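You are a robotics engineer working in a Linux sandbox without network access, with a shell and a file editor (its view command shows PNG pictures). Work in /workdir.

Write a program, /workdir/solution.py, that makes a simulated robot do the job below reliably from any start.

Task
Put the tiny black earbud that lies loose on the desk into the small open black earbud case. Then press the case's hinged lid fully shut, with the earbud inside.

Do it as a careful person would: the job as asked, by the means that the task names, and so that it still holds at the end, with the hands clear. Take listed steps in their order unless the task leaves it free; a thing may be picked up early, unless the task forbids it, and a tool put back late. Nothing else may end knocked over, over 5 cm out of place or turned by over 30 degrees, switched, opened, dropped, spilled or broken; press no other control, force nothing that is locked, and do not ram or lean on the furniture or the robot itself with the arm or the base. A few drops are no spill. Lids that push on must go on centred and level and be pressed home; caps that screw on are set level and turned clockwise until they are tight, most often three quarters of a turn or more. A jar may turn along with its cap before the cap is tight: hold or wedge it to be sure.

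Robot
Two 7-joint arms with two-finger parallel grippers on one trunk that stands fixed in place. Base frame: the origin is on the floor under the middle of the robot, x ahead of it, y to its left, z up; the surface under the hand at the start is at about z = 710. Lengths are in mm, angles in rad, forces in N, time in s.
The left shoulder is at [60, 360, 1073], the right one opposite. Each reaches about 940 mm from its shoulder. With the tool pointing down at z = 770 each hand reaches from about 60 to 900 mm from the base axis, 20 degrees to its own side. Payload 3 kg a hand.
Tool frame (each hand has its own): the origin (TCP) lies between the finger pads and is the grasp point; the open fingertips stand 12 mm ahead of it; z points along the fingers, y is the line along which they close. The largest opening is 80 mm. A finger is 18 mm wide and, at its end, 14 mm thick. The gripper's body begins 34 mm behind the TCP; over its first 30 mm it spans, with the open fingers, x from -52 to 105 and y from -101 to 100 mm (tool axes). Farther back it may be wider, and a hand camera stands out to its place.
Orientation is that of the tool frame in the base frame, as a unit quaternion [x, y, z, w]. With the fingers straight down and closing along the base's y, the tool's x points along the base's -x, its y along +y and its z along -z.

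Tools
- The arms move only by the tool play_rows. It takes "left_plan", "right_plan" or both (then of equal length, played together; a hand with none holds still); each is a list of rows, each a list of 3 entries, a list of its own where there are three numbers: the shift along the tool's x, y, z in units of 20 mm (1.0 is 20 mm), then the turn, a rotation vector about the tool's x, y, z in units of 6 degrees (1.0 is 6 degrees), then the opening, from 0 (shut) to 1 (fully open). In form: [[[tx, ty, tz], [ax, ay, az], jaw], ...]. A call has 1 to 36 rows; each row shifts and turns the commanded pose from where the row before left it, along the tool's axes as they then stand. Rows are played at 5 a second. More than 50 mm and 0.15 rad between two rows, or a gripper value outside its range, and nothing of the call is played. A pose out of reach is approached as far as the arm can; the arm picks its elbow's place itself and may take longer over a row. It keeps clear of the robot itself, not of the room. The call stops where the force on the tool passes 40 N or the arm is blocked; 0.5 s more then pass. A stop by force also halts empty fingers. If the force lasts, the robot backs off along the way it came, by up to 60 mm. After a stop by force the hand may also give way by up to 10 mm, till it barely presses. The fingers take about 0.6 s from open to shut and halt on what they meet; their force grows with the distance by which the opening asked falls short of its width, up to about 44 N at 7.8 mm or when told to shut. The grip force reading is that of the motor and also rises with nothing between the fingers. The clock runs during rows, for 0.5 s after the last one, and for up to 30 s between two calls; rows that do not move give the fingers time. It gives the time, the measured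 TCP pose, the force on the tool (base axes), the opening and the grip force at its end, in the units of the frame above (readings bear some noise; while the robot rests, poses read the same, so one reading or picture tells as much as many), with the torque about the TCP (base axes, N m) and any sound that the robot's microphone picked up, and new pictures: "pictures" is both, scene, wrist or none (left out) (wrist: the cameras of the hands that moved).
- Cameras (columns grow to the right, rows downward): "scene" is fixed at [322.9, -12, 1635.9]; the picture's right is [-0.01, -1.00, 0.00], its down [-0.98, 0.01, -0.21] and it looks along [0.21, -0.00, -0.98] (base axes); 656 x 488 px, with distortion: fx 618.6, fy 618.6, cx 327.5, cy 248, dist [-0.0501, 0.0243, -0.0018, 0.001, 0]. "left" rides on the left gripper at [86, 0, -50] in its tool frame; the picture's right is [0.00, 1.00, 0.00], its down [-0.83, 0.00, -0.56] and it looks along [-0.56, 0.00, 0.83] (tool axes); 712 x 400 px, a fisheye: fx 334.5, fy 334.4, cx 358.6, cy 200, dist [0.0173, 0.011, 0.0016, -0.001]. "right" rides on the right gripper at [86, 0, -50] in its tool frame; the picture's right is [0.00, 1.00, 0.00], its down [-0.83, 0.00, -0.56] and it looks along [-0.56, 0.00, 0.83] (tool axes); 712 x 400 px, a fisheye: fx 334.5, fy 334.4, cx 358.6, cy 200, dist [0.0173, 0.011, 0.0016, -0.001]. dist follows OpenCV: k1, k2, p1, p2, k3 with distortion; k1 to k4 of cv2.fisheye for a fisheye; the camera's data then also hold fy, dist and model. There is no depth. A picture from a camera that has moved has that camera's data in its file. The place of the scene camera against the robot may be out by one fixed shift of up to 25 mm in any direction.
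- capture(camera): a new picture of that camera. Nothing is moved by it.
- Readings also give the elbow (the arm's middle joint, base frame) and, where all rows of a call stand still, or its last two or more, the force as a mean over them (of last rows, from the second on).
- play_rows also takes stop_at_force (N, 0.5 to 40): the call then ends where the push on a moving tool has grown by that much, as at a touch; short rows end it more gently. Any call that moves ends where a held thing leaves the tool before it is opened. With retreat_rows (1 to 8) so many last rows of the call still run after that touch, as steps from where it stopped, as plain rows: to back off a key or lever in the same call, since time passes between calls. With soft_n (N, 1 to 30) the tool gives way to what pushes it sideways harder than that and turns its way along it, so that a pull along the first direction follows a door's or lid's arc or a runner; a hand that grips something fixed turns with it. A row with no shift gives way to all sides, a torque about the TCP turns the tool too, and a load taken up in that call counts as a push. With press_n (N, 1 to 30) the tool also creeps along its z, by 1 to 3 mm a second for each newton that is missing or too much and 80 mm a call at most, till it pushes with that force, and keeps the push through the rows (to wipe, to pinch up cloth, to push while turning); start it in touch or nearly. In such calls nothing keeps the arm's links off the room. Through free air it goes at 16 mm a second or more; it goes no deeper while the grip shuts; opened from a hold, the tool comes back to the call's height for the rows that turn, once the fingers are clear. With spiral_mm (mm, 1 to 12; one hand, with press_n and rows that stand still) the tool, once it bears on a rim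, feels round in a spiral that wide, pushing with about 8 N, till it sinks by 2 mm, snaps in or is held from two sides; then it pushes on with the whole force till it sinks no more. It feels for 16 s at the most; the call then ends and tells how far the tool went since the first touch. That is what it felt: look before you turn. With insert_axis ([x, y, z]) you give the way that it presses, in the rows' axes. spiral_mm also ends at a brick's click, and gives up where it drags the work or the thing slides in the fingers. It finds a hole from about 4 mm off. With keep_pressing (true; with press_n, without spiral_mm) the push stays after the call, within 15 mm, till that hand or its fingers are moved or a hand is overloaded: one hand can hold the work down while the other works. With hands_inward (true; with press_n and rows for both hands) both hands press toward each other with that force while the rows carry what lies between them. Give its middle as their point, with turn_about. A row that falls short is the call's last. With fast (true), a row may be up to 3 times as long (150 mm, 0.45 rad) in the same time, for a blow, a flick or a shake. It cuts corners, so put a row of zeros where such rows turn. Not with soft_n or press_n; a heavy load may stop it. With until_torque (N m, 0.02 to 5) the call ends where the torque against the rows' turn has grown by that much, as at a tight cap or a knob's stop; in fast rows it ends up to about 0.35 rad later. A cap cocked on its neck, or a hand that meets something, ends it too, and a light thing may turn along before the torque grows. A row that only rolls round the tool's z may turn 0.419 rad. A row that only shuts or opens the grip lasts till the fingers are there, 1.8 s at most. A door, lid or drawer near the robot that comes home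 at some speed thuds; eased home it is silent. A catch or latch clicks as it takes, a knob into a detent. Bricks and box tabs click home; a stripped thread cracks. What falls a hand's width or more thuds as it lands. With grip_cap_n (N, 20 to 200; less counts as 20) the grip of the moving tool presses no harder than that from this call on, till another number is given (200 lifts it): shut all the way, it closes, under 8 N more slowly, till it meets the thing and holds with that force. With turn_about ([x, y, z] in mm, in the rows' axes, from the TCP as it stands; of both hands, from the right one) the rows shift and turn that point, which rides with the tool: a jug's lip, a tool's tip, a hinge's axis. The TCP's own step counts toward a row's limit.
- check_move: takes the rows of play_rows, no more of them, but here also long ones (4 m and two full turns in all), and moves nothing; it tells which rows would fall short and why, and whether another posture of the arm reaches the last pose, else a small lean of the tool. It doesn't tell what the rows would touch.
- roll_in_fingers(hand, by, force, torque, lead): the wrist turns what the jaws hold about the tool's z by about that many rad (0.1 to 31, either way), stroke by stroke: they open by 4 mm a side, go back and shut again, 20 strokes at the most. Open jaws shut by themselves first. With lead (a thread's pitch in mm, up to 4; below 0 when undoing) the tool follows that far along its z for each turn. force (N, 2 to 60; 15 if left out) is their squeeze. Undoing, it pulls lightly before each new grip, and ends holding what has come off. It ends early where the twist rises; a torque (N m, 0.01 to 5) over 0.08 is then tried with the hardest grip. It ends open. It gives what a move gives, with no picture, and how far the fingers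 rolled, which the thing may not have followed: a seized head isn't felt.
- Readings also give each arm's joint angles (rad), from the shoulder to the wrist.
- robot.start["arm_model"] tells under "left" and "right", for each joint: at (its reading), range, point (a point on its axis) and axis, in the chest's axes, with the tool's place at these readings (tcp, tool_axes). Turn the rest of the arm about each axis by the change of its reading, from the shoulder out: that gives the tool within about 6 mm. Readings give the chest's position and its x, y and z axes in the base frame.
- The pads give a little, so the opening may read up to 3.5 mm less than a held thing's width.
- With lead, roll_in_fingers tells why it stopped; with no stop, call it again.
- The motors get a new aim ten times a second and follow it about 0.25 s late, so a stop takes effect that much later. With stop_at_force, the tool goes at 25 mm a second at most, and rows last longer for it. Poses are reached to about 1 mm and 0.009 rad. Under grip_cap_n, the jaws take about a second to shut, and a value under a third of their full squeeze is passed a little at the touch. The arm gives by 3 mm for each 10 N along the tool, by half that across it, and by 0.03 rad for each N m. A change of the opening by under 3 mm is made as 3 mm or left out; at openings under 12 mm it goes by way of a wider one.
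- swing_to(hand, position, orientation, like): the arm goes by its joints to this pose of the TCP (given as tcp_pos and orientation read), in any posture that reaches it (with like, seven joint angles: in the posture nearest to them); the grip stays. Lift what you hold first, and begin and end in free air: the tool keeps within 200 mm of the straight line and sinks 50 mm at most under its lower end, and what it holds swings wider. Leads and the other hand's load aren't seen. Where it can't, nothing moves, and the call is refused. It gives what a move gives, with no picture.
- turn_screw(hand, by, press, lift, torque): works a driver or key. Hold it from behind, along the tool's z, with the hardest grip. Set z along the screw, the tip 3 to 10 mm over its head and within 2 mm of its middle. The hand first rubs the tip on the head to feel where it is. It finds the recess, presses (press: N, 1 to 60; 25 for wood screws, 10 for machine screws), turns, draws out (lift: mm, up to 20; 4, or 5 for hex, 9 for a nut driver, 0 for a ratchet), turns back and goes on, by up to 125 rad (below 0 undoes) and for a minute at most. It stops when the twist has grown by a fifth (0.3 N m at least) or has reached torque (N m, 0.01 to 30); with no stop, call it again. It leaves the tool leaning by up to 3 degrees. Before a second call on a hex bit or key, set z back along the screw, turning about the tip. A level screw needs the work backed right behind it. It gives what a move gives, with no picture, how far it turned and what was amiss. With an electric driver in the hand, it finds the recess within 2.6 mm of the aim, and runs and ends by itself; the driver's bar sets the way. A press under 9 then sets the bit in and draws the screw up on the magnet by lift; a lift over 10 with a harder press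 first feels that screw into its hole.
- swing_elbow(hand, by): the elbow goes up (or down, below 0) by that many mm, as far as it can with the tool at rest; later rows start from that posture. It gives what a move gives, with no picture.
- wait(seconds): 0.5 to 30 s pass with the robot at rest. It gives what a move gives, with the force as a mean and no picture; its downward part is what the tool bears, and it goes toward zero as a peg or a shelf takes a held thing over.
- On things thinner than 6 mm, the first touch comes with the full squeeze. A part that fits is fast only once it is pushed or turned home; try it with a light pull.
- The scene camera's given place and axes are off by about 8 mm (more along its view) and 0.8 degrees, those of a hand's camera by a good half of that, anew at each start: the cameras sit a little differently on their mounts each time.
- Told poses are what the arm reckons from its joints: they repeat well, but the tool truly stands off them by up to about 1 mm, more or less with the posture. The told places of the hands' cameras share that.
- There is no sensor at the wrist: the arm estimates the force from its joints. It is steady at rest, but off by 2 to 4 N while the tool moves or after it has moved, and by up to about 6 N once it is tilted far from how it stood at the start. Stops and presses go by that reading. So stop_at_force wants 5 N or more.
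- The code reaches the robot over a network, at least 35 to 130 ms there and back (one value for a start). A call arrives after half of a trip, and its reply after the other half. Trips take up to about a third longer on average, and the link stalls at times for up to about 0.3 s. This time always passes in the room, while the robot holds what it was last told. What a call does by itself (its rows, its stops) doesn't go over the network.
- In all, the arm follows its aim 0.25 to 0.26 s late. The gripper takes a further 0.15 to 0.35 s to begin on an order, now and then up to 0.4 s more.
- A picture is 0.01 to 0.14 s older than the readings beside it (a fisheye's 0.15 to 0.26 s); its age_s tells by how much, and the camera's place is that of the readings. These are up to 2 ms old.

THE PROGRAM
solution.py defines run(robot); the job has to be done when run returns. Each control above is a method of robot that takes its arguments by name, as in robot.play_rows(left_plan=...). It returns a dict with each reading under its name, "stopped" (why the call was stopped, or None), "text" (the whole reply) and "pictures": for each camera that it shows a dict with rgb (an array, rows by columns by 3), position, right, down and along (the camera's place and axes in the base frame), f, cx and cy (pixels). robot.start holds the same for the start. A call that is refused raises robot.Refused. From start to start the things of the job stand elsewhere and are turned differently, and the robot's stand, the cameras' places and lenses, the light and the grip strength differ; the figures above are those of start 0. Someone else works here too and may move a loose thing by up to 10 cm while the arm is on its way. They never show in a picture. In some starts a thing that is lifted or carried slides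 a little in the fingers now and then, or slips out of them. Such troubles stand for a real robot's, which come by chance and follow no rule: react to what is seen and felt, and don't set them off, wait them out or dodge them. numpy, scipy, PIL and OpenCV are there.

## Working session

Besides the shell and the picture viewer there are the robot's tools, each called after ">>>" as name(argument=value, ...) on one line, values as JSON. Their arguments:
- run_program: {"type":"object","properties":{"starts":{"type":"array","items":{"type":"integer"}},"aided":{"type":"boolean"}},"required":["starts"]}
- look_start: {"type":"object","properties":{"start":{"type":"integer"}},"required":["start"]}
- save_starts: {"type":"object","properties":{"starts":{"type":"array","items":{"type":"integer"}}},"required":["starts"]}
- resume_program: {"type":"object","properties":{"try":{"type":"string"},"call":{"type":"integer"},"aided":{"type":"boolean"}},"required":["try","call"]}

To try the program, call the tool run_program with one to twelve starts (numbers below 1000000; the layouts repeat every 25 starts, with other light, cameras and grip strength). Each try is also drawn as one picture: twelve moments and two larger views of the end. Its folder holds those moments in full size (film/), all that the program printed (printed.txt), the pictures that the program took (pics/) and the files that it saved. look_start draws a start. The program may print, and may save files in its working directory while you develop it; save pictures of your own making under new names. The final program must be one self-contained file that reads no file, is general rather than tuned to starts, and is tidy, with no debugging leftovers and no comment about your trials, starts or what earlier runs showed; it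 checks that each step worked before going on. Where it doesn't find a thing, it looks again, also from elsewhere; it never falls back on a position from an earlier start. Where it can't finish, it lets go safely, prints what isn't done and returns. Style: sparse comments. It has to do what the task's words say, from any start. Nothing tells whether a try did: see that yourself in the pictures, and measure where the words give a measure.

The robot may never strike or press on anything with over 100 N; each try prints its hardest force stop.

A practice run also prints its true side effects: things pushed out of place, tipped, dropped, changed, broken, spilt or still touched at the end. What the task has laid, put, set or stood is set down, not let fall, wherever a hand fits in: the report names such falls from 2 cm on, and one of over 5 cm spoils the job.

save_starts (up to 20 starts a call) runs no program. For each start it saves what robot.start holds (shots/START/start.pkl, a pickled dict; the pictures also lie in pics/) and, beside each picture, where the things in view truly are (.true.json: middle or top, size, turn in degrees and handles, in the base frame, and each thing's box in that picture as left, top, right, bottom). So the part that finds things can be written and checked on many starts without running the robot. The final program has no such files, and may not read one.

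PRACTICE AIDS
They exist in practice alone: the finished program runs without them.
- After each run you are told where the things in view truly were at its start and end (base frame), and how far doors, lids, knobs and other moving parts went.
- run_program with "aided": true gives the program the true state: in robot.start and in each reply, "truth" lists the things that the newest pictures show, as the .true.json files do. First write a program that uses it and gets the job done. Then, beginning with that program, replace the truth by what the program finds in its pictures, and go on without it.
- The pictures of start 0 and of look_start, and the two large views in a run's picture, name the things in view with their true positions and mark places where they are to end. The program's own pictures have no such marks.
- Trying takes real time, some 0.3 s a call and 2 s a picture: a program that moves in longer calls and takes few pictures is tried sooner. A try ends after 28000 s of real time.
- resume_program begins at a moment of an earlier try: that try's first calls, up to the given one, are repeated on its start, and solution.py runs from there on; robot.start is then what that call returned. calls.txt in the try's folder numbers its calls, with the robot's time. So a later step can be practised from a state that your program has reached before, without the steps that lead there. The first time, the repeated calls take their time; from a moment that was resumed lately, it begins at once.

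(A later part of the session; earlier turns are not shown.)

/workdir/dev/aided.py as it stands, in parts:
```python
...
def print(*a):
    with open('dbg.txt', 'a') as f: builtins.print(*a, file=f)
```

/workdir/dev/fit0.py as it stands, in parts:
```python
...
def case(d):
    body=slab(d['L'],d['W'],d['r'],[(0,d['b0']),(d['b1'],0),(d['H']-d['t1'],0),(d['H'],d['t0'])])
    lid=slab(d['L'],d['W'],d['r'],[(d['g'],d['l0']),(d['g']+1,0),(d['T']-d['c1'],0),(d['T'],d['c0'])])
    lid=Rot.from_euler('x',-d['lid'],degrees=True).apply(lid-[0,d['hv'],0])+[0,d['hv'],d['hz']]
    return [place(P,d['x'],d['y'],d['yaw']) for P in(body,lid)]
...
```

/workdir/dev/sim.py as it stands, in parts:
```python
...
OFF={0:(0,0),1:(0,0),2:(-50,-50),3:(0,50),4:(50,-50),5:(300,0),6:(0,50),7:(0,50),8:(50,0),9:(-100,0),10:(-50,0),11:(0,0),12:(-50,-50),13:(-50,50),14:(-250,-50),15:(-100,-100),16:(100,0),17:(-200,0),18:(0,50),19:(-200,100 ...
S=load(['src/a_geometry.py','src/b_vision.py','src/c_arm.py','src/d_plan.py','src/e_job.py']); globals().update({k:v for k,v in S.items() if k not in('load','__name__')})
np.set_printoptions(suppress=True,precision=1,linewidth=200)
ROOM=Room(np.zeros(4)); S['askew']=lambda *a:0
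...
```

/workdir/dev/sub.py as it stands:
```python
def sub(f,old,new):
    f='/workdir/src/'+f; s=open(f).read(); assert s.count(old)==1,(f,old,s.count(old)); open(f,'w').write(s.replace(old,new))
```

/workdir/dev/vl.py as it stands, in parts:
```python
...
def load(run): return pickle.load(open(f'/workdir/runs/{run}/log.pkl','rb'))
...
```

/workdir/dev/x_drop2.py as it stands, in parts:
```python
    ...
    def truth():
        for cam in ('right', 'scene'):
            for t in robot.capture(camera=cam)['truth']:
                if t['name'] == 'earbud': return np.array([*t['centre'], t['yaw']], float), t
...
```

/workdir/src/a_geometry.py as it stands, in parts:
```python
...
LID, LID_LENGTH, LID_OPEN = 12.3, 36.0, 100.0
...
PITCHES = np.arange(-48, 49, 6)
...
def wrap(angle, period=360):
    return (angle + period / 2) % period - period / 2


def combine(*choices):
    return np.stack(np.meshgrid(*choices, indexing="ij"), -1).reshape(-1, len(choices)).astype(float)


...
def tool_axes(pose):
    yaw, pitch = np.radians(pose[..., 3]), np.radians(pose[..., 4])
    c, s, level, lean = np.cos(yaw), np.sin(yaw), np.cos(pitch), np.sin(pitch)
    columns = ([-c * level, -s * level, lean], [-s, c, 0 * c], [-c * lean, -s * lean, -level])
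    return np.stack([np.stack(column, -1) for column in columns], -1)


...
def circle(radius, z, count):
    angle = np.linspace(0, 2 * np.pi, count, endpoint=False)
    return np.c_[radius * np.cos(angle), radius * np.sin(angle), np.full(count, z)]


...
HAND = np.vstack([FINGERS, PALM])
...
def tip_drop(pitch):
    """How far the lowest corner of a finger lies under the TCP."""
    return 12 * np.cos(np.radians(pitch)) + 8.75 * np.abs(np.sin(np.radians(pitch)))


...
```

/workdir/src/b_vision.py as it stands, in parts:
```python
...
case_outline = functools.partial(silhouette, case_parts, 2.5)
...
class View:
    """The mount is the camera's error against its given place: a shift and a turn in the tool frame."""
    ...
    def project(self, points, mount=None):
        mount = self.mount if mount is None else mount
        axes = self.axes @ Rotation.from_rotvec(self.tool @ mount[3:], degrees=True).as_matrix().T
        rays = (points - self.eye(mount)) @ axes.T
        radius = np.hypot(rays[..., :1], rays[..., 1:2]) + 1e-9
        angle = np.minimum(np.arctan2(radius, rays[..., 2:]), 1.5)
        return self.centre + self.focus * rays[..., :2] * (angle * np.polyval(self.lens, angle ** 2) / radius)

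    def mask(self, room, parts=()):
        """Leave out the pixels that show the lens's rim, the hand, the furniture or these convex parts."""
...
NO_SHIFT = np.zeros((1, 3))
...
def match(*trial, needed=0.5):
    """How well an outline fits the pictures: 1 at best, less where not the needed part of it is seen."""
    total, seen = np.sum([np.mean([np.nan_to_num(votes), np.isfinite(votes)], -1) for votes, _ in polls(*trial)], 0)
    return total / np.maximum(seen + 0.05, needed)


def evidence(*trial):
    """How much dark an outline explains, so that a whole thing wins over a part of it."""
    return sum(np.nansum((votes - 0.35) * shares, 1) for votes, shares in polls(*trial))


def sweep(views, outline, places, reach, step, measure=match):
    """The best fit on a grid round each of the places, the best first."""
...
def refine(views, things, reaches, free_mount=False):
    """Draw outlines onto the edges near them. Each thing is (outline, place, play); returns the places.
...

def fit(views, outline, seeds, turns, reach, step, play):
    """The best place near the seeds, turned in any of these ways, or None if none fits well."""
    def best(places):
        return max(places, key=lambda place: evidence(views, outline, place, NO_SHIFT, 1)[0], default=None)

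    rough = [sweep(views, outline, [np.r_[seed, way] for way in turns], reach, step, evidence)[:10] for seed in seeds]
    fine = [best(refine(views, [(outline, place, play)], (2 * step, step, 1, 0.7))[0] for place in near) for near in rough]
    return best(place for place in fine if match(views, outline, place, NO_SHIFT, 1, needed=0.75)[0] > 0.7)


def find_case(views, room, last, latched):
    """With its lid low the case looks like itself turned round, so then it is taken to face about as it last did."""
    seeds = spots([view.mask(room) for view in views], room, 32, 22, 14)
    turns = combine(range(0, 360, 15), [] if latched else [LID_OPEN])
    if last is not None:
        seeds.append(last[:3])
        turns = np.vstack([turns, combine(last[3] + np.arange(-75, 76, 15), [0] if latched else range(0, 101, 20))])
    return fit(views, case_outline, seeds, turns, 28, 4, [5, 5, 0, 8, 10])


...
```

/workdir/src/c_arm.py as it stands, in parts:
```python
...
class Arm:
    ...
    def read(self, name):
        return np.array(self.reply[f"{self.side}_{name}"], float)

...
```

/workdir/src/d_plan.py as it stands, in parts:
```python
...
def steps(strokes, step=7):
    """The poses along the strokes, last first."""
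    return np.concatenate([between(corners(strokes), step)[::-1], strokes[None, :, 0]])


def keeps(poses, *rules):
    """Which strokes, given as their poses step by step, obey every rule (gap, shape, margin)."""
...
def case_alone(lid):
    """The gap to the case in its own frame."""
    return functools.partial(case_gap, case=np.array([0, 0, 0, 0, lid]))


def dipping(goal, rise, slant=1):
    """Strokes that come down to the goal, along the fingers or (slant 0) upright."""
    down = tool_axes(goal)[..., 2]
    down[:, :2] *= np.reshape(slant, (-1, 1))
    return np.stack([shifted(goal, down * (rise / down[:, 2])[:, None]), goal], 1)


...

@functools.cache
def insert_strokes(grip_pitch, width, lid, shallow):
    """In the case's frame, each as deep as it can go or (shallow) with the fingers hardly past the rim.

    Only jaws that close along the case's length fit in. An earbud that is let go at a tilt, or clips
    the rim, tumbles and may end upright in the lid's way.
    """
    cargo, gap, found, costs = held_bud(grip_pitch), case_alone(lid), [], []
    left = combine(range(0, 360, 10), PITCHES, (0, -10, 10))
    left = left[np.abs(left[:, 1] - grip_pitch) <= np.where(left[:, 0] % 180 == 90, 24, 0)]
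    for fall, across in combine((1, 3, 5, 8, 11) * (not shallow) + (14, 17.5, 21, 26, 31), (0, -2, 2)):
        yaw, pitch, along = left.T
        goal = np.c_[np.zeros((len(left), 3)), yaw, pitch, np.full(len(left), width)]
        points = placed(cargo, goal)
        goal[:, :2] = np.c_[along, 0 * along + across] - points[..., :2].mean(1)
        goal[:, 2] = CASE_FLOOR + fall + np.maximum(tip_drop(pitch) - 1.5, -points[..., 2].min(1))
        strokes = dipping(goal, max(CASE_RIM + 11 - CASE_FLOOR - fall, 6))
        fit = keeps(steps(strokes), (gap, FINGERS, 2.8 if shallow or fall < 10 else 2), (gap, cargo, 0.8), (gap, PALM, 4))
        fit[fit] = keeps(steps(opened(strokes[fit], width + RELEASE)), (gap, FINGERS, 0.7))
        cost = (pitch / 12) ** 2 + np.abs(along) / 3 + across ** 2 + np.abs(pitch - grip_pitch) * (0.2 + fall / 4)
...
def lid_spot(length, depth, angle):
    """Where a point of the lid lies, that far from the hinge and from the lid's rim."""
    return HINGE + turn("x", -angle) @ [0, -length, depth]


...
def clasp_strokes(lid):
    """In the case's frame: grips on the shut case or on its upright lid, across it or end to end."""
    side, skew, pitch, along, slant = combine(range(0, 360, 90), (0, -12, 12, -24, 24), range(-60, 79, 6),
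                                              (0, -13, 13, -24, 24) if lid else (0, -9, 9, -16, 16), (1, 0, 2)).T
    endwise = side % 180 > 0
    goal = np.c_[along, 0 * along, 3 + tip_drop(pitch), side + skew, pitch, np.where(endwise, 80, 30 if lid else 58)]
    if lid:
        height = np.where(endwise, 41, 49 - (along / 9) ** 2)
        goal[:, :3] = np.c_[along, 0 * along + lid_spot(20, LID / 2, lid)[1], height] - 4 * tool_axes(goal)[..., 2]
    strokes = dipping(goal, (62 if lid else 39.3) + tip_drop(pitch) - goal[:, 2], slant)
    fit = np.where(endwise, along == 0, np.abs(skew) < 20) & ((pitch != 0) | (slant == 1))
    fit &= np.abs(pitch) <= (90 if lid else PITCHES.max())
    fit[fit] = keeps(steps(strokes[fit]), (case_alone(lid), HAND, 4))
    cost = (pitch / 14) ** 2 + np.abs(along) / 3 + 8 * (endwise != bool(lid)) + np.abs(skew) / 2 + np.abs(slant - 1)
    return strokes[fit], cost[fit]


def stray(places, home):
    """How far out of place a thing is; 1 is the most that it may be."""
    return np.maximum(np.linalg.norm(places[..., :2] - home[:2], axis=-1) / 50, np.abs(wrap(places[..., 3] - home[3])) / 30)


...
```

>>> run_program(starts=[0,9,13,4], aided=true)

```text
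start 0: the program ran to its end; ended at 328 s after 158 calls; force stops 0; side effects: none; picture: runs/048_start0/film.png
truly, at the start (base frame, mm): earbud middle [641.0, -9.0, 716.0], turned -13.0 degrees; earbud case middle [559.0, -15.0, 720.0], turned 133.0 degrees; earbud case lid middle [539.0, -34.0, 747.0], turned to 100.0 degrees (shut 0.0, open 100.0); microphone forearm middle [656.0, 240.0, 884.0], turned to -0.0 degrees (shut -40.0, open 60.0); microphone arm middle [585.0, 246.0, 813.0], turned to 0.0 degrees (shut -50.0, open 15.0); microphone mute button middle [571.0, 140.0, 893.0], slid to -0.0 (shut 0.0, open 2.0); microphone middle [564.0, 124.0, 860.0], turned to -0.0 degrees (shut -10.0, open 45.0); headset middle [650.0, 385.0, 801.0], turned -90.0 degrees; left ctrl key middle [556.0, -296.0, 729.0], slid to -0.0 (shut 0.0, open 3.0); sys key middle [556.0, -320.0, 729.0], slid to -0.0 (shut 0.0, open 3.0); left shift key middle [575.0, -305.0, 730.0], slid to -0.0 (shut 0.0, open 3.0); left alt key middle [556.0, -343.0, 729.0], slid to -0.0 (shut 0.0, open 3.0); z key middle [575.0, -336.0, 730.0], slid to -0.0 (shut 0.0, open 3.0); caps key middle [594.0, -301.0, 731.0], slid to -0.0 (shut 0.0, open 3.0); a key middle [594.0, -327.0, 731.0], slid to -0.0 (shut 0.0, open 3.0); x key middle [575.0, -355.0, 730.0], slid to -0.0 (shut 0.0, open 3.0)
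truly, at the end (base frame, mm): earbud case middle [546.0, -13.0, 720.0], turned 133.0 degrees; earbud case lid middle [546.0, -13.0, 736.0], turned to -0.0 degrees (shut 0.0, open 100.0); aluminium wrist rest middle [493.0, -440.0, 722.0], turned -90.0 degrees; microphone arm middle [585.0, 246.0, 813.0], turned to 0.0 degrees (shut -50.0, open 15.0); microphone forearm middle [656.0, 240.0, 884.0], turned to -0.0 degrees (shut -40.0, open 60.0); space key middle [556.0, -415.0, 729.0], slid to -0.0 (shut 0.0, open 3.0); right alt key middle [556.0, -484.0, 729.0], slid to -0.0 (shut 0.0, open 3.0); fn key middle [556.0, -503.0, 729.0], slid to -0.0 (shut 0.0, open 3.0); microphone mute button middle [571.0, 140.0, 893.0], slid to -0.0 (shut 0.0, open 2.0); n key middle [575.0, -431.0, 730.0], slid to -0.0 (shut 0.0, open 3.0); m key middle [575.0, -450.0, 730.0], slid to -0.0 (shut 0.0, open 3.0); right ctrl key middle [556.0, -522.0, 729.0], slid to -0.0 (shut 0.0, open 3.0); b key middle [575.0, -412.0, 730.0], slid to -0.0 (shut 0.0, open 3.0); comma key middle [575.0, -469.0, 730.0], slid to -0.0 (shut 0.0, open 3.0); v key middle [575.0, -393.0, 730.0], slid to -0.0 (shut 0.0, open 3.0); dot key middle [575.0, -488.0, 730.0], slid to -0.0 (shut 0.0, open 3.0)
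truly, parts that move: earbud case lid turns from 0 (shut) to 100 (open) degrees: 100 at the start, -0 to 100 on the way, -0 at the end; microphone forearm turns from -40 (shut) to 60 (open) degrees: -0 at the start, -0 to -0 on the way, -0 at the end; microphone arm turns from -50 (shut) to 15 (open) degrees: 0 at the start, 0 to 0 on the way, 0 at the end; microphone mute button slides from 0 (shut) to 2 (open) mm: -0 at the start, -0 to -0 on the way, -0 at the end; microphone turns from -10 (shut) to 45 (open) degrees: -0 at the start, -0 to -0 on the way, -0 at the end; left ctrl key slides from 0 (shut) to 3 (open) mm: -0 at the start, -0 to -0 on the way, -0 at the end; sys key slides from 0 (shut) to 3 (open) mm: -0 at the start, -0 to -0 on the way, -0 at the end; left shift key slides from 0 (shut) to 3 (open) mm: -0 at the start, -0 to -0 on the way, -0 at the end
Trying again: the arm stopped: stopped in row 9 (right hand): the held thing left the tool; the commanded pose is now the measured one.
Done: the earbud is in the case and the lid is shut.

start 9: the program ran to its end; ended at 368 s after 159 calls; force stops 0; side effects: none; picture: runs/048_start9/film.png
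truly, at the start (base frame, mm): earbud middle [567.0, 13.0, 716.0], turned -142.0 degrees; earbud case middle [473.0, 2.0, 720.0], turned 171.0 degrees; earbud case lid middle [469.0, -25.0, 747.0], turned to 100.0 degrees (shut 0.0, open 100.0); microphone forearm middle [556.0, 240.0, 884.0], turned to -0.0 degrees (shut -40.0, open 60.0); brown phone middle [707.0, -159.0, 828.0], turned 1.0 degrees; microphone mute button middle [471.0, 140.0, 893.0], slid to -0.0 (shut 0.0, open 2.0); esc key middle [551.0, -294.0, 734.0], slid to -0.0 (shut 0.0, open 3.0); tick key middle [532.0, -294.0, 733.0], slid to -0.0 (shut 0.0, open 3.0); function one key middle [551.0, -313.0, 734.0], slid to -0.0 (shut 0.0, open 3.0); one key middle [532.0, -313.0, 733.0], slid to -0.0 (shut 0.0, open 3.0); tab key middle [513.0, -298.0, 732.0], slid to -0.0 (shut 0.0, open 3.0); function two key middle [551.0, -332.0, 734.0], slid to -0.0 (shut 0.0, open 3.0); caps key middle [494.0, -301.0, 731.0], slid to -0.0 (shut 0.0, open 3.0); two key middle [532.0, -332.0, 733.0], slid to -0.0 (shut 0.0, open 3.0); q key middle [513.0, -322.0, 732.0], slid to -0.0 (shut 0.0, open 3.0); function three key middle [551.0, -351.0, 734.0], slid to -0.0 (shut 0.0, open 3.0)
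truly, at the end (base frame, mm): earbud case middle [472.0, 2.0, 720.0], turned 171.0 degrees; earbud case lid middle [472.0, 2.0, 736.0], turned to -0.0 degrees (shut 0.0, open 100.0); aluminium wrist rest middle [393.0, -440.0, 722.0], turned -90.0 degrees; space key middle [456.0, -415.0, 729.0], slid to -0.0 (shut 0.0, open 3.0); right alt key middle [456.0, -484.0, 729.0], slid to -0.0 (shut 0.0, open 3.0); n key middle [475.0, -431.0, 730.0], slid to -0.0 (shut 0.0, open 3.0); m key middle [475.0, -450.0, 730.0], slid to -0.0 (shut 0.0, open 3.0); b key middle [475.0, -412.0, 730.0], slid to -0.0 (shut 0.0, open 3.0); comma key middle [475.0, -469.0, 730.0], slid to -0.0 (shut 0.0, open 3.0); fn key middle [456.0, -503.0, 729.0], slid to -0.0 (shut 0.0, open 3.0); v key middle [475.0, -393.0, 730.0], slid to -0.0 (shut 0.0, open 3.0); dot key middle [475.0, -488.0, 730.0], slid to -0.0 (shut 0.0, open 3.0); j key middle [494.0, -441.0, 731.0], slid to -0.0 (shut 0.0, open 3.0); h key middle [494.0, -422.0, 731.0], slid to -0.0 (shut 0.0, open 3.0); k key middle [494.0, -460.0, 731.0], slid to -0.0 (shut 0.0, open 3.0); right ctrl key middle [456.0, -522.0, 729.0], slid to -0.0 (shut 0.0, open 3.0)
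truly, parts that move: earbud case lid turns from 0 (shut) to 100 (open) degrees: 100 at the start, -0 to 100 on the way, -0 at the end; microphone forearm turns from -40 (shut) to 60 (open) degrees: -0 at the start, -0 to -0 on the way, -0 at the end; microphone mute button slides from 0 (shut) to 2 (open) mm: -0 at the start, -0 to -0 on the way, -0 at the end; esc key slides from 0 (shut) to 3 (open) mm: -0 at the start, -0 to -0 on the way, -0 at the end; tick key slides from 0 (shut) to 3 (open) mm: -0 at the start, -0 to -0 on the way, -0 at the end; function one key slides from 0 (shut) to 3 (open) mm: -0 at the start, -0 to -0 on the way, -0 at the end; one key slides from 0 (shut) to 3 (open) mm: -0 at the start, -0 to -0 on the way, -0 at the end; tab key slides from 0 (shut) to 3 (open) mm: -0 at the start, -0 to -0 on the way, -0 at the end
Trying again: the case is not between the fingers.
Done: the earbud is in the case and the lid is shut.

start 13: the program ran to its end; ended at 282 s after 151 calls; force stops 0; side effects: none; picture: runs/048_start13/film.png
truly, at the start (base frame, mm): earbud middle [406.0, 137.0, 716.0], turned 91.0 degrees; earbud case middle [501.0, 40.0, 720.0], turned -47.0 degrees; earbud case lid middle [521.0, 59.0, 747.0], turned to 100.0 degrees (shut 0.0, open 100.0); microphone forearm middle [606.0, 290.0, 884.0], turned to -0.0 degrees (shut -40.0, open 60.0); microphone mute button middle [521.0, 191.0, 893.0], slid to -0.0 (shut 0.0, open 2.0); microphone middle [514.0, 174.0, 860.0], turned to -0.0 degrees (shut -10.0, open 45.0); microphone arm middle [535.0, 296.0, 813.0], turned to 0.0 degrees (shut -50.0, open 15.0); left ctrl key middle [506.0, -246.0, 729.0], slid to -0.0 (shut 0.0, open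 3.0); left shift key middle [525.0, -255.0, 730.0], slid to -0.0 (shut 0.0, open 3.0); caps key middle [544.0, -251.0, 731.0], slid to -0.0 (shut 0.0, open 3.0); tab key middle [563.0, -248.0, 732.0], slid to -0.0 (shut 0.0, open 3.0); sys key middle [506.0, -270.0, 729.0], slid to -0.0 (shut 0.0, open 3.0); tick key middle [582.0, -243.0, 733.0], slid to -0.0 (shut 0.0, open 3.0); a key middle [544.0, -277.0, 731.0], slid to -0.0 (shut 0.0, open 3.0); q key middle [563.0, -272.0, 732.0], slid to -0.0 (shut 0.0, open 3.0); one key middle [582.0, -262.0, 733.0], slid to -0.0 (shut 0.0, open 3.0)
truly, at the end (base frame, mm): earbud case middle [483.0, 20.0, 720.0], turned -31.0 degrees; earbud case lid middle [483.0, 20.0, 736.0], turned to -0.0 degrees (shut 0.0, open 100.0); microphone forearm middle [606.0, 290.0, 884.0], turned to -0.0 degrees (shut -40.0, open 60.0); microphone arm middle [535.0, 296.0, 813.0], turned to 0.0 degrees (shut -50.0, open 15.0); microphone mute button middle [521.0, 191.0, 893.0], slid to -0.0 (shut 0.0, open 2.0); microphone middle [514.0, 174.0, 860.0], turned to -0.0 degrees (shut -10.0, open 45.0); aluminium wrist rest middle [443.0, -390.0, 722.0], turned -90.0 degrees; headset middle [600.0, 435.0, 801.0], turned -90.0 degrees; right alt key middle [506.0, -433.0, 729.0], slid to -0.0 (shut 0.0, open 3.0); fn key middle [506.0, -452.0, 729.0], slid to -0.0 (shut 0.0, open 3.0); right ctrl key middle [506.0, -471.0, 729.0], slid to -0.0 (shut 0.0, open 3.0); left key middle [506.0, -490.0, 729.0], slid to -0.0 (shut 0.0, open 3.0); dot key middle [525.0, -438.0, 730.0], slid to -0.0 (shut 0.0, open 3.0); slash key middle [525.0, -457.0, 730.0], slid to -0.0 (shut 0.0, open 3.0); comma key middle [525.0, -419.0, 730.0], slid to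 -0.0 (shut 0.0, open 3.0); down key middle [506.0, -509.0, 729.0], slid to -0.0 (shut 0.0, open 3.0)
truly, parts that move: earbud case lid turns from 0 (shut) to 100 (open) degrees: 100 at the start, -0 to 100 on the way, -0 at the end; microphone forearm turns from -40 (shut) to 60 (open) degrees: -0 at the start, -0 to -0 on the way, -0 at the end; microphone mute button slides from 0 (shut) to 2 (open) mm: -0 at the start, -0 to -0 on the way, -0 at the end; microphone turns from -10 (shut) to 45 (open) degrees: -0 at the start, -0 to -0 on the way, -0 at the end; microphone arm turns from -50 (shut) to 15 (open) degrees: 0 at the start, 0 to 0 on the way, 0 at the end; left ctrl key slides from 0 (shut) to 3 (open) mm: -0 at the start, -0 to -0 on the way, -0 at the end; left shift key slides from 0 (shut) to 3 (open) mm: -0 at the start, -0 to -0 on the way, -0 at the end; caps key slides from 0 (shut) to 3 (open) mm: -0 at the start, -0 to -0 on the way, -0 at the end
Done: the earbud is in the case and the lid is shut.

start 4: the program ran to its end; ended at 351 s after 174 calls; force stops 0; side effects: none; picture: runs/048_start4/film.png
truly, at the start (base frame, mm): earbud middle [644.0, -54.0, 716.0], turned 143.0 degrees; earbud case middle [554.0, -12.0, 720.0], turned 176.0 degrees; earbud case lid middle [552.0, -39.0, 747.0], turned to 100.0 degrees (shut 0.0, open 100.0); microphone forearm middle [706.0, 190.0, 884.0], turned to -0.0 degrees (shut -40.0, open 60.0); microphone mute button middle [621.0, 90.0, 893.0], slid to -0.0 (shut 0.0, open 2.0); microphone arm middle [635.0, 196.0, 813.0], turned to 0.0 degrees (shut -50.0, open 15.0); microphone middle [614.0, 74.0, 860.0], turned to -0.0 degrees (shut -10.0, open 45.0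); left ctrl key middle [606.0, -346.0, 729.0], slid to -0.0 (shut 0.0, open 3.0); caps key middle [644.0, -351.0, 731.0], slid to -0.0 (shut 0.0, open 3.0); left shift key middle [625.0, -356.0, 730.0], slid to -0.0 (shut 0.0, open 3.0); tab key middle [663.0, -348.0, 732.0], slid to -0.0 (shut 0.0, open 3.0); sys key middle [606.0, -370.0, 729.0], slid to -0.0 (shut 0.0, open 3.0); tick key middle [682.0, -344.0, 733.0], slid to -0.0 (shut 0.0, open 3.0); a key middle [644.0, -377.0, 731.0], slid to -0.0 (shut 0.0, open 3.0); q key middle [663.0, -372.0, 732.0], slid to -0.0 (shut 0.0, open 3.0); z key middle [625.0, -386.0, 730.0], slid to -0.0 (shut 0.0, open 3.0)
truly, at the end (base frame, mm): earbud case middle [547.0, -25.0, 720.0], turned 175.0 degrees; earbud case lid middle [547.0, -25.0, 736.0], turned to -0.0 degrees (shut 0.0, open 100.0); aluminium wrist rest middle [543.0, -490.0, 722.0], turned -90.0 degrees; space key middle [606.0, -465.0, 729.0], slid to -0.0 (shut 0.0, open 3.0); left alt key middle [606.0, -393.0, 729.0], slid to -0.0 (shut 0.0, open 3.0); sys key middle [606.0, -370.0, 729.0], slid to -0.0 (shut 0.0, open 3.0); v key middle [625.0, -443.0, 730.0], slid to -0.0 (shut 0.0, open 3.0); c key middle [625.0, -424.0, 730.0], slid to -0.0 (shut 0.0, open 3.0); b key middle [625.0, -462.0, 730.0], slid to -0.0 (shut 0.0, open 3.0); right alt key middle [606.0, -534.0, 729.0], slid to -0.0 (shut 0.0, open 3.0); left ctrl key middle [606.0, -346.0, 729.0], slid to -0.0 (shut 0.0, open 3.0); x key middle [625.0, -405.0, 730.0], slid to -0.0 (shut 0.0, open 3.0); n key middle [625.0, -481.0, 730.0], slid to -0.0 (shut 0.0, open 3.0); z key middle [625.0, -386.0, 730.0], slid to -0.0 (shut 0.0, open 3.0); m key middle [625.0, -500.0, 730.0],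 slid to -0.0 (shut 0.0, open 3.0); fn key middle [606.0, -553.0, 729.0], slid to -0.0 (shut 0.0, open 3.0)
truly, parts that move: earbud case lid turns from 0 (shut) to 100 (open) degrees: 100 at the start, -0 to 100 on the way, -0 at the end; microphone forearm turns from -40 (shut) to 60 (open) degrees: -0 at the start, -0 to -0 on the way, -0 at the end; microphone mute button slides from 0 (shut) to 2 (open) mm: -0 at the start, -0 to -0 on the way, -0 at the end; microphone arm turns from -50 (shut) to 15 (open) degrees: 0 at the start, 0 to 0 on the way, 0 at the end; microphone turns from -10 (shut) to 45 (open) degrees: -0 at the start, -0 to -0 on the way, -0 at the end; left ctrl key slides from 0 (shut) to 3 (open) mm: -0 at the start, -0 to -0 on the way, -0 at the end; caps key slides from 0 (shut) to 3 (open) mm: -0 at the start, -0 to -0 on the way, -0 at the end; left shift key slides from 0 (shut) to 3 (open) mm: -0 at the start, -0 to -0 on the way, -0 at the end
Trying again: the arm stopped: stopped in row 4 (right hand): the held thing left the tool; the commanded pose is now the measured one.
Done: the earbud is in the case and the lid is shut.
```

```bash
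cd /workdir; cp solution_final_v7.py solution.py; for s in 0 9 13 4; do echo == $s; grep -E "CARRY|width|expect|STOP|heard|none|find_case|truth" runs/048_start$s/dbg.txt | awk '/truth/{t=$0; next} {if($0~/find_case/) print t; print}' | cut -c1-200 | head -24; done
```

```text
== 0
     truth [559.0, -15.0, 720.0] 133.0 100.0 [641.0, -9.0, 716.0] -13.0
     find_case 2 [558.58 -14.61 710.   133.04  98.76]
   CARRY (80, 60, 79) grip [ 2. 30. 42.] 66.0 [72. 80.] from [558.58 -14.61 710.   133.04  98.76]
     width 64.8 [ 1.   0.2 -1.2]
     expect [518.58   5.39 710.   113.04  98.76]
     truth [520.0, 5.0, 720.0] 113.0 100.0 [641.0, -9.0, 716.0] -13.0
     find_case 4 [519.79   5.76 710.   113.17 100.96]
   CARRY (80, 20, 50) grip [ 1. 29. 44.] 66.0 [30. 80.] from [519.79   5.76 710.   113.17 100.  ]
     width 64.5 [ 1.3 -0.1  0.4]
    STOP 31 stopped in row 9 (right hand): the held thing left the tool; the commanded pose is now the measured one | clock: 91.8 / left_tcp_pos: [390.0, 440.1, 1079.6] / left_orientation: [0.0, 1.0, 
     truth [492.0, 4.0, 720.0] 141.0 100.0 [641.0, -9.0, 716.0] -13.0
     find_case 6 [491.55   3.66 710.   141.3   82.45]
   CARRY (30, -20, 20) grip [-25.  20.  46.] -12.0 [-18.  30.] from [490.8    3.66 710.   141.3   82.45]
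     width 11.8 [ 1.3 -0.2  0.4]
     expect [517.83 -34.61 710.   121.3   82.45]
     truth [529.0, -36.0, 720.0] 110.0 90.4 [641.0, -9.0, 716.0] -13.0
     find_case 8 [528.77 -35.45 710.   109.66  91.39]
   CARRY (30, 60, 79) grip [-17.  23.  49.] -168.0 [66. 30.] from [528.77 -35.45 710.   109.66  91.39]
     width 11.8 [ 1.6 -0.7 -0.9]
     expect [518.58   5.39 710.   129.66  91.39]
     truth [515.0, 7.0, 720.0] 142.0 90.9 [641.0, -9.0, 716.0] -13.0
     find_case 10 [515.58   7.73 710.   141.24  91.41]
     truth [515.0, 7.0, 720.0] 142.0 90.9 [516.0, 7.0, 720.0] -34.0
     find_case 14 [515.37   7.91 710.   141.37  91.99]
== 9
     truth [473.0, 2.0, 720.0] 171.0 100.0 [567.0, 13.0, 716.0] -142.0
     find_case 2 [473.7    2.44 710.   171.31  98.36]
   CARRY (80, -60, -20) grip [ 0. 28. 45.] -102.0 [-24.  80.] from [473.7    2.44 710.   171.31  98.36]
     width 66.7 [ 0.3 -1.7  0.9]
     expect [433.7  -37.56 710.   191.31  98.36]
     truth [433.0, -38.0, 720.0] -169.0 100.0 [567.0, 13.0, 716.0] -142.0
     find_case 4 [433.16 -37.73 710.   191.07  99.88]
   CARRY (80, 60, 79) grip [-0. 30. 43.] 90.0 [66. 80.] from [433.16 -37.73 710.   191.07  99.88]
     width 65.8 [-1.2 -0.7 -0.5]
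    STOP 32 stopped in row 2 (right hand): the force on the tool changed by as much as was asked; the commanded pose now lies on the row's line, as far along as the tool got | clock: 85.7 / left_tcp_p
     expect [433.7    2.44 710.   171.07  99.88]
     truth [434.0, 0.0, 720.0] 171.0 98.4 [567.0, 13.0, 716.0] -142.0
     find_case 6 [434.76  -0.09 710.   170.78  99.15]
   CARRY (80, 20, 50) grip [-1. 29. 44.] 114.0 [42. 80.] from [434.76  -0.09 710.   170.78  99.15]
     width 64.5 [ 0.1 -1.9 -0.9]
     expect [433.7  -37.56 710.   190.78  99.15]
     truth [433.0, -37.0, 720.0] -170.0 98.3 [567.0, 13.0, 716.0] -142.0
     find_case 8 [433.93 -37.68 710.   190.44  79.95]
   CARRY (30, 60, 79) grip [27. 19. 44.] -12.0 [60. 30.] from [433.18 -37.68 710.   190.44  79.95]
     width 0.0 [ 0.6  0.  -0.1]
     truth [451.0, -26.0, 720.0] -154.0 98.1 [567.0, 13.0, 716.0] -142.0
     find_case 10 [450.82 -25.14 710.   205.86  99.13]
     truth [451.0, -26.0, 720.0] -154.0 98.1 [454.0, -26.0, 720.0] -64.0
     find_case 17 [450.7  -26.34 710.   205.98  98.89]
== 13
     truth [501.0, 40.0, 720.0] -47.0 100.0 [406.0, 137.0, 716.0] 91.0
     find_case 2 [501.57  40.31 710.   313.54  98.95]
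   CARRY (30, -60, -30) grip [27. 26. 45.] 168.0 [-42.  30.] from [501.57  39.56 710.   313.54  98.95]
     width 11.8 [-0.3 -1.1  1.2]
     expect [461.57  -0.44 710.   293.54  98.95]
     truth [467.0, 8.0, 720.0] -78.0 89.8 [406.0, 137.0, 716.0] 91.0
     find_case 4 [467.12   7.2  710.   281.72  89.88]
   CARRY (80, 20, 50) grip [ 0. 22. 45.] -78.0 [24. 80.] from [467.12   7.2  710.   281.72  89.88]
     width 66.4 [0.5 0.2 1.3]
     expect [501.57   0.31 710.   301.72  89.88]
     truth [501.0, 1.0, 720.0] -59.0 89.8 [406.0, 137.0, 716.0] 91.0
     find_case 6 [501.76   0.52 710.   301.31  89.48]
   CARRY (30, 60, 79) grip [ 3. 23. 51.] -12.0 [60. 30.] from [501.01   1.27 710.   301.31  89.48]
     width 11.8 [-0.1  4.  -1.1]
     expect [460.82   1.06 710.   321.31  89.48]
     truth [458.0, 4.0, 720.0] -51.0 90.0 [406.0, 137.0, 716.0] 91.0
     find_case 10 [457.68   3.23 710.   309.33  90.54]
   CARRY (30, -20, 20) grip [24. 23. 46.] 0.0 [ 6. 30.] from [457.68   3.23 710.   309.33  90.54]
     width 11.8 [0.3 0.6 1.1]
     expect [481.57  20.31 710.   329.33  90.54]
     truth [481.0, 20.0, 720.0] -31.0 90.1 [406.0, 137.0, 716.0] 91.0
     find_case 12 [480.91  19.66 710.   329.43  90.56]
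     truth [481.0, 20.0, 720.0] -31.0 90.1 [481.0, 19.0, 720.0] 140.0
     find_case 16 [481.21  19.78 710.   329.77  90.78]
== 4
     truth [554.0, -12.0, 720.0] 176.0 100.0 [644.0, -54.0, 716.0] 143.0
     find_case 2 [555.12 -12.15 710.   176.51  98.99]
   CARRY (80, 60, 79) grip [-1. 30. 43.] 114.0 [66. 80.] from [555.87 -12.9  710.   176.51  98.99]
     width 64.8 [-1.5  2.   0.4]
    STOP 18 stopped in row 4 (right hand): the held thing left the tool; the commanded pose is now the measured one | clock: 55.9 / left_tcp_pos: [390.4, 440.3, 1079.4] / left_orientation: [-0.001, 1.
     truth [554.0, 3.0, 720.0] 129.0 100.0 [644.0, -54.0, 716.0] 143.0
     find_case 4 [555.08   2.4  710.   129.43 101.16]
   CARRY (30, -20, 20) grip [25. 27. 46.] -168.0 [-18.  30.] from [555.83   2.4  710.   129.43 100.  ]
     width 11.6 [-0.5 -0.6  1.6]
     expect [535.87 -52.15 710.   149.43 100.  ]
     truth [532.0, -47.0, 720.0] 162.0 90.3 [644.0, -54.0, 716.0] 143.0
     find_case 7 [534.35 -47.55 710.   162.63  91.46]
   CARRY (30, 60, 79) grip [17. 23. 49.] -12.0 [66. 30.] from [533.6  -48.3  710.   162.63  91.46]
     width 11.6 [ 0.2 -2.2  3.5]
     expect [534.37 -12.9  710.   182.63  91.46]
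     truth [537.0, -13.0, 720.0] 171.0 89.9 [644.0, -54.0, 716.0] 143.0
     find_case 9 [537.61 -13.89 710.   170.92  91.46]
   CARRY (80, 20, 50) grip [ 1. 26. 44.] 66.0 [48. 80.] from [536.86 -12.39 710.   170.92  91.46]
     width 64.4 [ 2.6 -2.5  4.3]
     expect [534.37 -50.65 710.   190.92  91.46]
     truth [534.0, -51.0, 720.0] -169.0 90.1 [644.0, -54.0, 716.0] 143.0
     find_case 13 [534.61 -50.88 710.   191.07  89.69]
     truth [534.0, -51.0, 720.0] -169.0 90.1 [524.0, -53.0, 720.0] 101.0
     find_case 17 [534.05 -50.71 710.   191.03  90.97]
```

```bash
cd /workdir/dev; export OMP_NUM_THREADS=1; cat > y10.py <<'E'
from w2 import *
import pickle
def lview(L):
    r=L['read']; side=L['cam']; return View(L['pic'],np.array(r[side+'_tcp_pos']),Rot.from_quat(r[side+'_orientation']).as_matrix(),r[side+'_width'],L['mount'].copy(),L['laden'])
if __name__=='__main__':
  ims=[]
  for d,k in (('048_start0',6),('048_start9',8)):
    L=pickle.load(open(f'../runs/{d}/log.pkl','rb'))[k]; ROOM.corner=L['corner']; v=lview(L).mask(ROOM); c=find_case([v],ROOM,L['case'],False); print(c)
    im=cv2.resize(np.array(L['pic']['rgb'])[...,::-1],None,fx=4,fy=4,interpolation=cv2.INTER_CUBIC)
    for lid in range(60,106,5):
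        p=refine([v],[(case_outline,np.r_[c[:4],lid],[5,5,0,8,0])],(4,1,.7))[0]; q=refine([v],[(case_outline,np.r_[c[:4],lid],[5,5,0,8,10])],(8,4,1,.7))[0]
        print(lid,p,'%.0f %.3f'%(evidence([v],case_outline,p,NO_SHIFT,1)[0],match([v],case_outline,p,NO_SHIFT,1,needed=.75)[0]),'free ->',q,'%.0f'%evidence([v],case_outline,q,NO_SHIFT,1)[0])
        if lid in (80,100):
            for q in v.project(case_outline(v,p)[0](p)): cv2.circle(im,tuple((q*4+1.5).astype(int)),2,(0,255,0) if lid==100 else (0,0,255),-1)
    ims.append(im[450:1250,1050:1850])
  cv2.imwrite('../dev_a.png',np.hstack(ims))
E
python y10.py
```

```text
[491.6   3.7 710.  141.3  82.5]
60 [491.6   3.7 710.  141.   60. ] 473 0.477 free -> [491.5   3.7 710.  141.3  82.5] 1251
65 [491.6   3.7 710.  141.1  65. ] 582 0.510 free -> [491.5   3.7 710.  141.3  82.5] 1252
70 [491.5   3.7 710.  141.2  70. ] 712 0.540 free -> [491.6   3.7 710.  141.3  82.5] 1250
75 [491.5   3.7 710.  141.2  75. ] 737 0.557 free -> [491.6   3.7 710.  141.4  82.5] 1249
80 [491.5   3.6 710.  141.4  80. ] 1054 0.693 free -> [491.6   3.7 710.  141.3  82.5] 1249
85 [491.8   4.  710.  139.7  85. ] 1105 0.703 free -> [491.5   3.6 710.  141.2 100.7] 1131
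90 [491.5   3.7 710.  141.   90. ] 664 0.579 free -> [491.5   3.7 710.  140.7 152. ] 915
95 [491.5   3.6 710.  141.4  95. ] 506 0.521 free -> [491.5   3.6 710.  141.2 100.7] 1131
100 [491.4   3.5 710.  141.1 100. ] 1126 0.716 free -> [491.5   3.6 710.  141.2 100.7] 1131
105 [491.5   3.7 710.  140.9 105. ] 964 0.657 free -> [491.5   3.6 710.  141.2 100.8] 1131
[433.9 -37.7 710.  190.4  80. ]
60 [433.6 -37.9 710.  190.2  60. ] 585 0.500 free -> [433.8 -37.6 710.  190.1  99.3] 1103
65 [433.8 -37.6 710.  190.4  65. ] 784 0.554 free -> [433.9 -37.7 710.  190.5 439.9] 1298
70 [433.9 -37.7 710.  191.   70. ] 821 0.577 free -> [433.7 -37.6 710.  190.9 179.4] 985
75 [433.9 -37.7 710.  191.2  75. ] 912 0.628 free -> [433.9 -37.7 710.  190.5  79.9] 1297
80 [433.9 -37.7 710.  190.4  80. ] 1299 0.781 free -> [433.9 -37.7 710.  190.5  79.9] 1298
85 [433.7 -37.8 710.  190.2  85. ] 1104 0.708 free -> [433.9 -37.7 710.  190.4  79.9] 1299
90 [433.7 -37.8 710.  189.8  90. ] 1089 0.697 free -> [433.9 -37.7 710.  190.5  80. ] 1296
95 [433.7 -37.8 710.  190.3  95. ] 802 0.600 free -> [433.9 -37.7 710.  190.5  79.9] 1295
100 [433.8 -37.6 710.  190.2 100. ] 1128 0.699 free -> [433.7 -37.7 710.  190.4  98.9] 1091
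105 [433.8 -37.6 710.  190.6 105. ] 1111 0.689 free -> [433.8 -37.7 710.  190.4  98.7] 1078
```

View /workdir/dev_a.png

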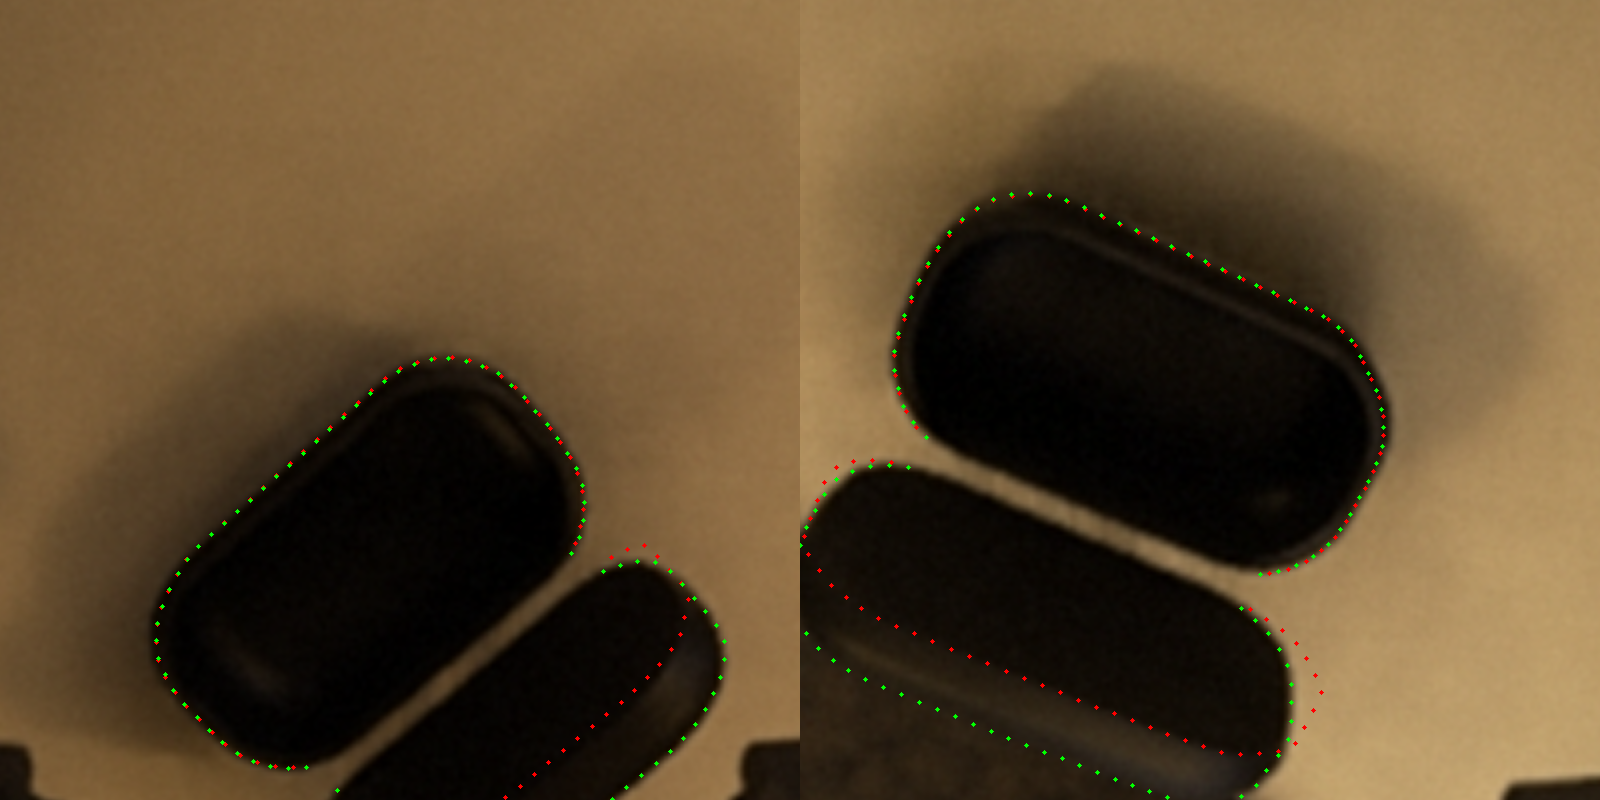

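```bash
cd /workdir/dev; export OMP_NUM_THREADS=1; python - <<'E'
from sub import sub
sub('b_vision.py','''def fit(views, outline, seeds, turns, reach, step, play):''','''def fit(views, outline, seeds, turns, reach, step, play, trust=lambda place: 1):''')
sub('b_vision.py','''key=lambda place: evidence(views, outline, place, NO_SHIFT, 1)[0], default=None)''','''key=lambda place: trust(place) * evidence(views, outline, place, NO_SHIFT, 1)[0], default=None)''')
sub('b_vision.py','''    turns = combine(range(0, 360, 15), [] if latched else [LID_OPEN])
    if last is not None:
        seeds.append(last[:3])
        turns = np.vstack([turns, combine(last[3] + np.arange(-75, 76, 15), [0] if latched else range(0, 101, 20))])
    return fit(views, case_outline, seeds, turns, 28, 4, [5, 5, 0, 8, 10])
''','''    turns, lid = combine(range(0, 360, 15), [] if latched else [LID_OPEN]), LID_OPEN
    if last is not None:
        seeds, lid = [*seeds, last[:3]], last[4]
        turns = np.vstack([turns, combine(last[3] + np.arange(-75, 76, 15), [0] if latched else range(0, 101, 20))])
    return fit(views, case_outline, seeds, turns, 28, 4, [5, 5, 0, 8, 10], lambda case: max(1 - abs(case[4] - lid) / 80, 0.78))
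''')
sub('d_plan.py','''    fit = np.where(endwise, along == 0, np.abs(skew) < 20) & ((pitch != 0) | (slant == 1))
    fit &= np.abs(pitch) <= (90 if lid else PITCHES.max())
''','''    fit = (~endwise | (along == 0)) & ((pitch != 0) | (slant == 1))
    fit &= np.abs(skew) < 20 if lid else (endwise | (np.abs(skew) < 20)) & np.isin(pitch, PITCHES)
''')
E
sed -n '/^def clasp_strokes/,/^def stray/p' ../src/d_plan.py
cat > y11.py <<'E'
"""Replay the finder on logged aided runs against the truth."""
from y10 import *
for d in sorted(sum((glob.glob(f'../runs/{a}*') for a in sys.argv[1:]),[])):
    if not os.path.exists(d+'/log.pkl'): continue
    out=[]
    for k,L in enumerate(pickle.load(open(d+'/log.pkl','rb'))):
        T=L['known']
        if L['tag']!='survey' or not T.get('earbud case') or not T.get('earbud case lid') or L.get('case') is None: continue
        ROOM.corner=L['corner']; c=find_case([lview(L)],ROOM,L['case'],False); t=np.r_[T['earbud case']['centre'][:2],T['earbud case']['yaw'],T['earbud case lid']['now']]
        if c is None: out.append(f'{k}:none'); continue
        e=np.r_[c[:2]-t[:2],wrap(c[3]-t[2]),np.clip(c[4],0,100)-t[3]]
        out.append('.' if np.all(np.abs(e)<[3,3,3,7]) else f'{k}:{e.round()} lid {t[3]:.0f} exp {L["case"][4]:.0f}')
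    print(os.path.basename(d),*out,flush=True)
E
ls ../runs/*/log.pkl | cut -d/ -f3 | cut -d_ -f1 | uniq -c | tr '\n' ' '; timeout 560 python y11.py 048
```

```text
def clasp_strokes(lid):
    """In the case's frame: grips on the shut case or on its upright lid, across it or end to end."""
    side, skew, pitch, along, slant = combine(range(0, 360, 90), (0, -12, 12, -24, 24), range(-60, 79, 6),
                                              (0, -13, 13, -24, 24) if lid else (0, -9, 9, -16, 16), (1, 0, 2)).T
    endwise = side % 180 > 0
    goal = np.c_[along, 0 * along, 3 + tip_drop(pitch), side + skew, pitch, np.where(endwise, 80, 30 if lid else 58)]
    if lid:
        height = np.where(endwise, 41, 49 - (along / 9) ** 2)
        goal[:, :3] = np.c_[along, 0 * along + lid_spot(20, LID / 2, lid)[1], height] - 4 * tool_axes(goal)[..., 2]
    strokes = dipping(goal, (62 if lid else 39.3) + tip_drop(pitch) - goal[:, 2], slant)
    fit = (~endwise | (along == 0)) & ((pitch != 0) | (slant == 1))
    fit &= np.abs(skew) < 20 if lid else (endwise | (np.abs(skew) < 20)) & np.isin(pitch, PITCHES)
    fit[fit] = keeps(steps(strokes[fit]), (case_alone(lid), HAND, 4))
    cost = (pitch / 14) ** 2 + np.abs(along) / 3 + 8 * (endwise != bool(lid)) + np.abs(skew) / 2 + np.abs(slant - 1)
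    return strokes[fit], cost[fit]


def stray(places, home):
      1 004       1 005       1 006       2 007       6 013       1 014       2 015       4 016       1 017       8 018       6 020       6 023       4 024       8 025       8 026       8 027       6 028       2 032       2 042       4 048 048_start0 . . . . . . . .
048_start13 . . . . . . .
048_start4 . . . . . . . . .
048_start9 . . 8:[  1.  -1.   0. -18.] lid 98 exp 99 . . . . . .
```

```bash
cd /workdir/dev; export OMP_NUM_THREADS=1; python - <<'E'
from sub import sub
s=open('../src/b_vision.py').read()
a=s.index('    def best(places):'); b=s.index('def find_case(')
s=s[:a]+'''    places = [refine(views, [(outline, place, play)], (2 * step, step, 1, 0.7))[0] for seed in seeds
              for place in sweep(views, outline, [np.r_[seed, way] for way in turns], reach, step, evidence)[:10]]
    best = max(places, key=lambda place: trust(place) * evidence(views, outline, place, NO_SHIFT, 1)[0], default=None)
    return best if places and match(views, outline, best, NO_SHIFT, 1, needed=0.75)[0] > 0.7 else None


'''+s[b:]
open('../src/b_vision.py','w').write(s)
s=open('../src/d_plan.py').read()
a=s.index('@functools.cache\ndef clasp_strokes'); b=s.index('def stray(')
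s=s[:a]+'''@functools.cache
def clasp_strokes(lid):
    """In the case's frame: grips on the shut case or on its upright lid, across it or end to end."""
    side, skew, pitch, along, slant = combine(
        range(0, 360, 90), (0, -12, 12, -24, 24), range(-60, 79, 6) if lid else PITCHES,
        (0, -13, 13, -24, 24) if lid else (0, -9, 9, -16, 16), (1, 0, 2)).T
    endwise = side % 180 > 0
    goal = np.c_[along, 0 * along, 3 + tip_drop(pitch), side + skew, pitch, np.where(endwise, 80, 30 if lid else 58)]
    if lid:
        goal[:, 1], goal[:, 2] = lid_spot(20, LID / 2, lid)[1], np.where(endwise, 41, 49 - (along / 9) ** 2)
        goal[:, :3] -= 4 * tool_axes(goal)[..., 2]
    strokes = dipping(goal, (62 if lid else 39.3) + tip_drop(pitch) - goal[:, 2], slant)
    fit = (~endwise | (along == 0)) & ((np.abs(skew) < 20) | endwise & (not lid)) & ((pitch != 0) | (slant == 1))
    fit[fit] = keeps(steps(strokes[fit]), (case_alone(lid), HAND, 4))
    cost = (pitch / 14) ** 2 + np.abs(along) / 3 + 8 * (endwise != bool(lid)) + np.abs(skew) / 2 + np.abs(slant - 1)
    return strokes[fit], cost[fit]


'''+s[b:]
open('../src/d_plan.py','w').write(s)
E
(timeout 570 python y11.py 026 027 028 > /tmp/a.txt 2>&1 &); timeout 570 python y11.py 048 042 032 025 > /tmp/b.txt 2>&1; sleep 20; cat /tmp/a.txt /tmp/b.txt
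```

```text
026_start101 . . . . . . . .
026_start102 . . . . . . . . . . . .
026_start105 . . .
026_start120 . . . . . .
026_start121 . . . . . .
026_start122 . . . . . .
026_start123 . . . .
026_start124 . . .
027_start100 . . .
027_start102 . . . . 15:[-1.  0.  0. -7.] lid 28 exp 48 .
027_start103 . . .
027_start106 . 11:none 13:none . 16:none
027_start108 . . . . . .
027_start125 . . .
027_start126 . 8:none . . . .
027_start127 . . . . .
025_start107 . . . .
025_start111 . . . . .
025_start112 . . .
025_start113 . . .
025_start115 . . .
025_start116 . . . . .
025_start118 4:[ 0. -2. -6. -0.] lid 100 exp 99 . . . . .
025_start119 . . .
032_start215 7:none . . .
032_start216 . . . .
042_start301 . . . . . .
042_start305 . . . . . .
048_start0 . . . . . . . .
048_start13 . . . . . . .
048_start4 . . . . . . . . .
048_start9 . . 8:[  1.  -1.   0. -18.] lid 98 exp 99 . . . . . .
```

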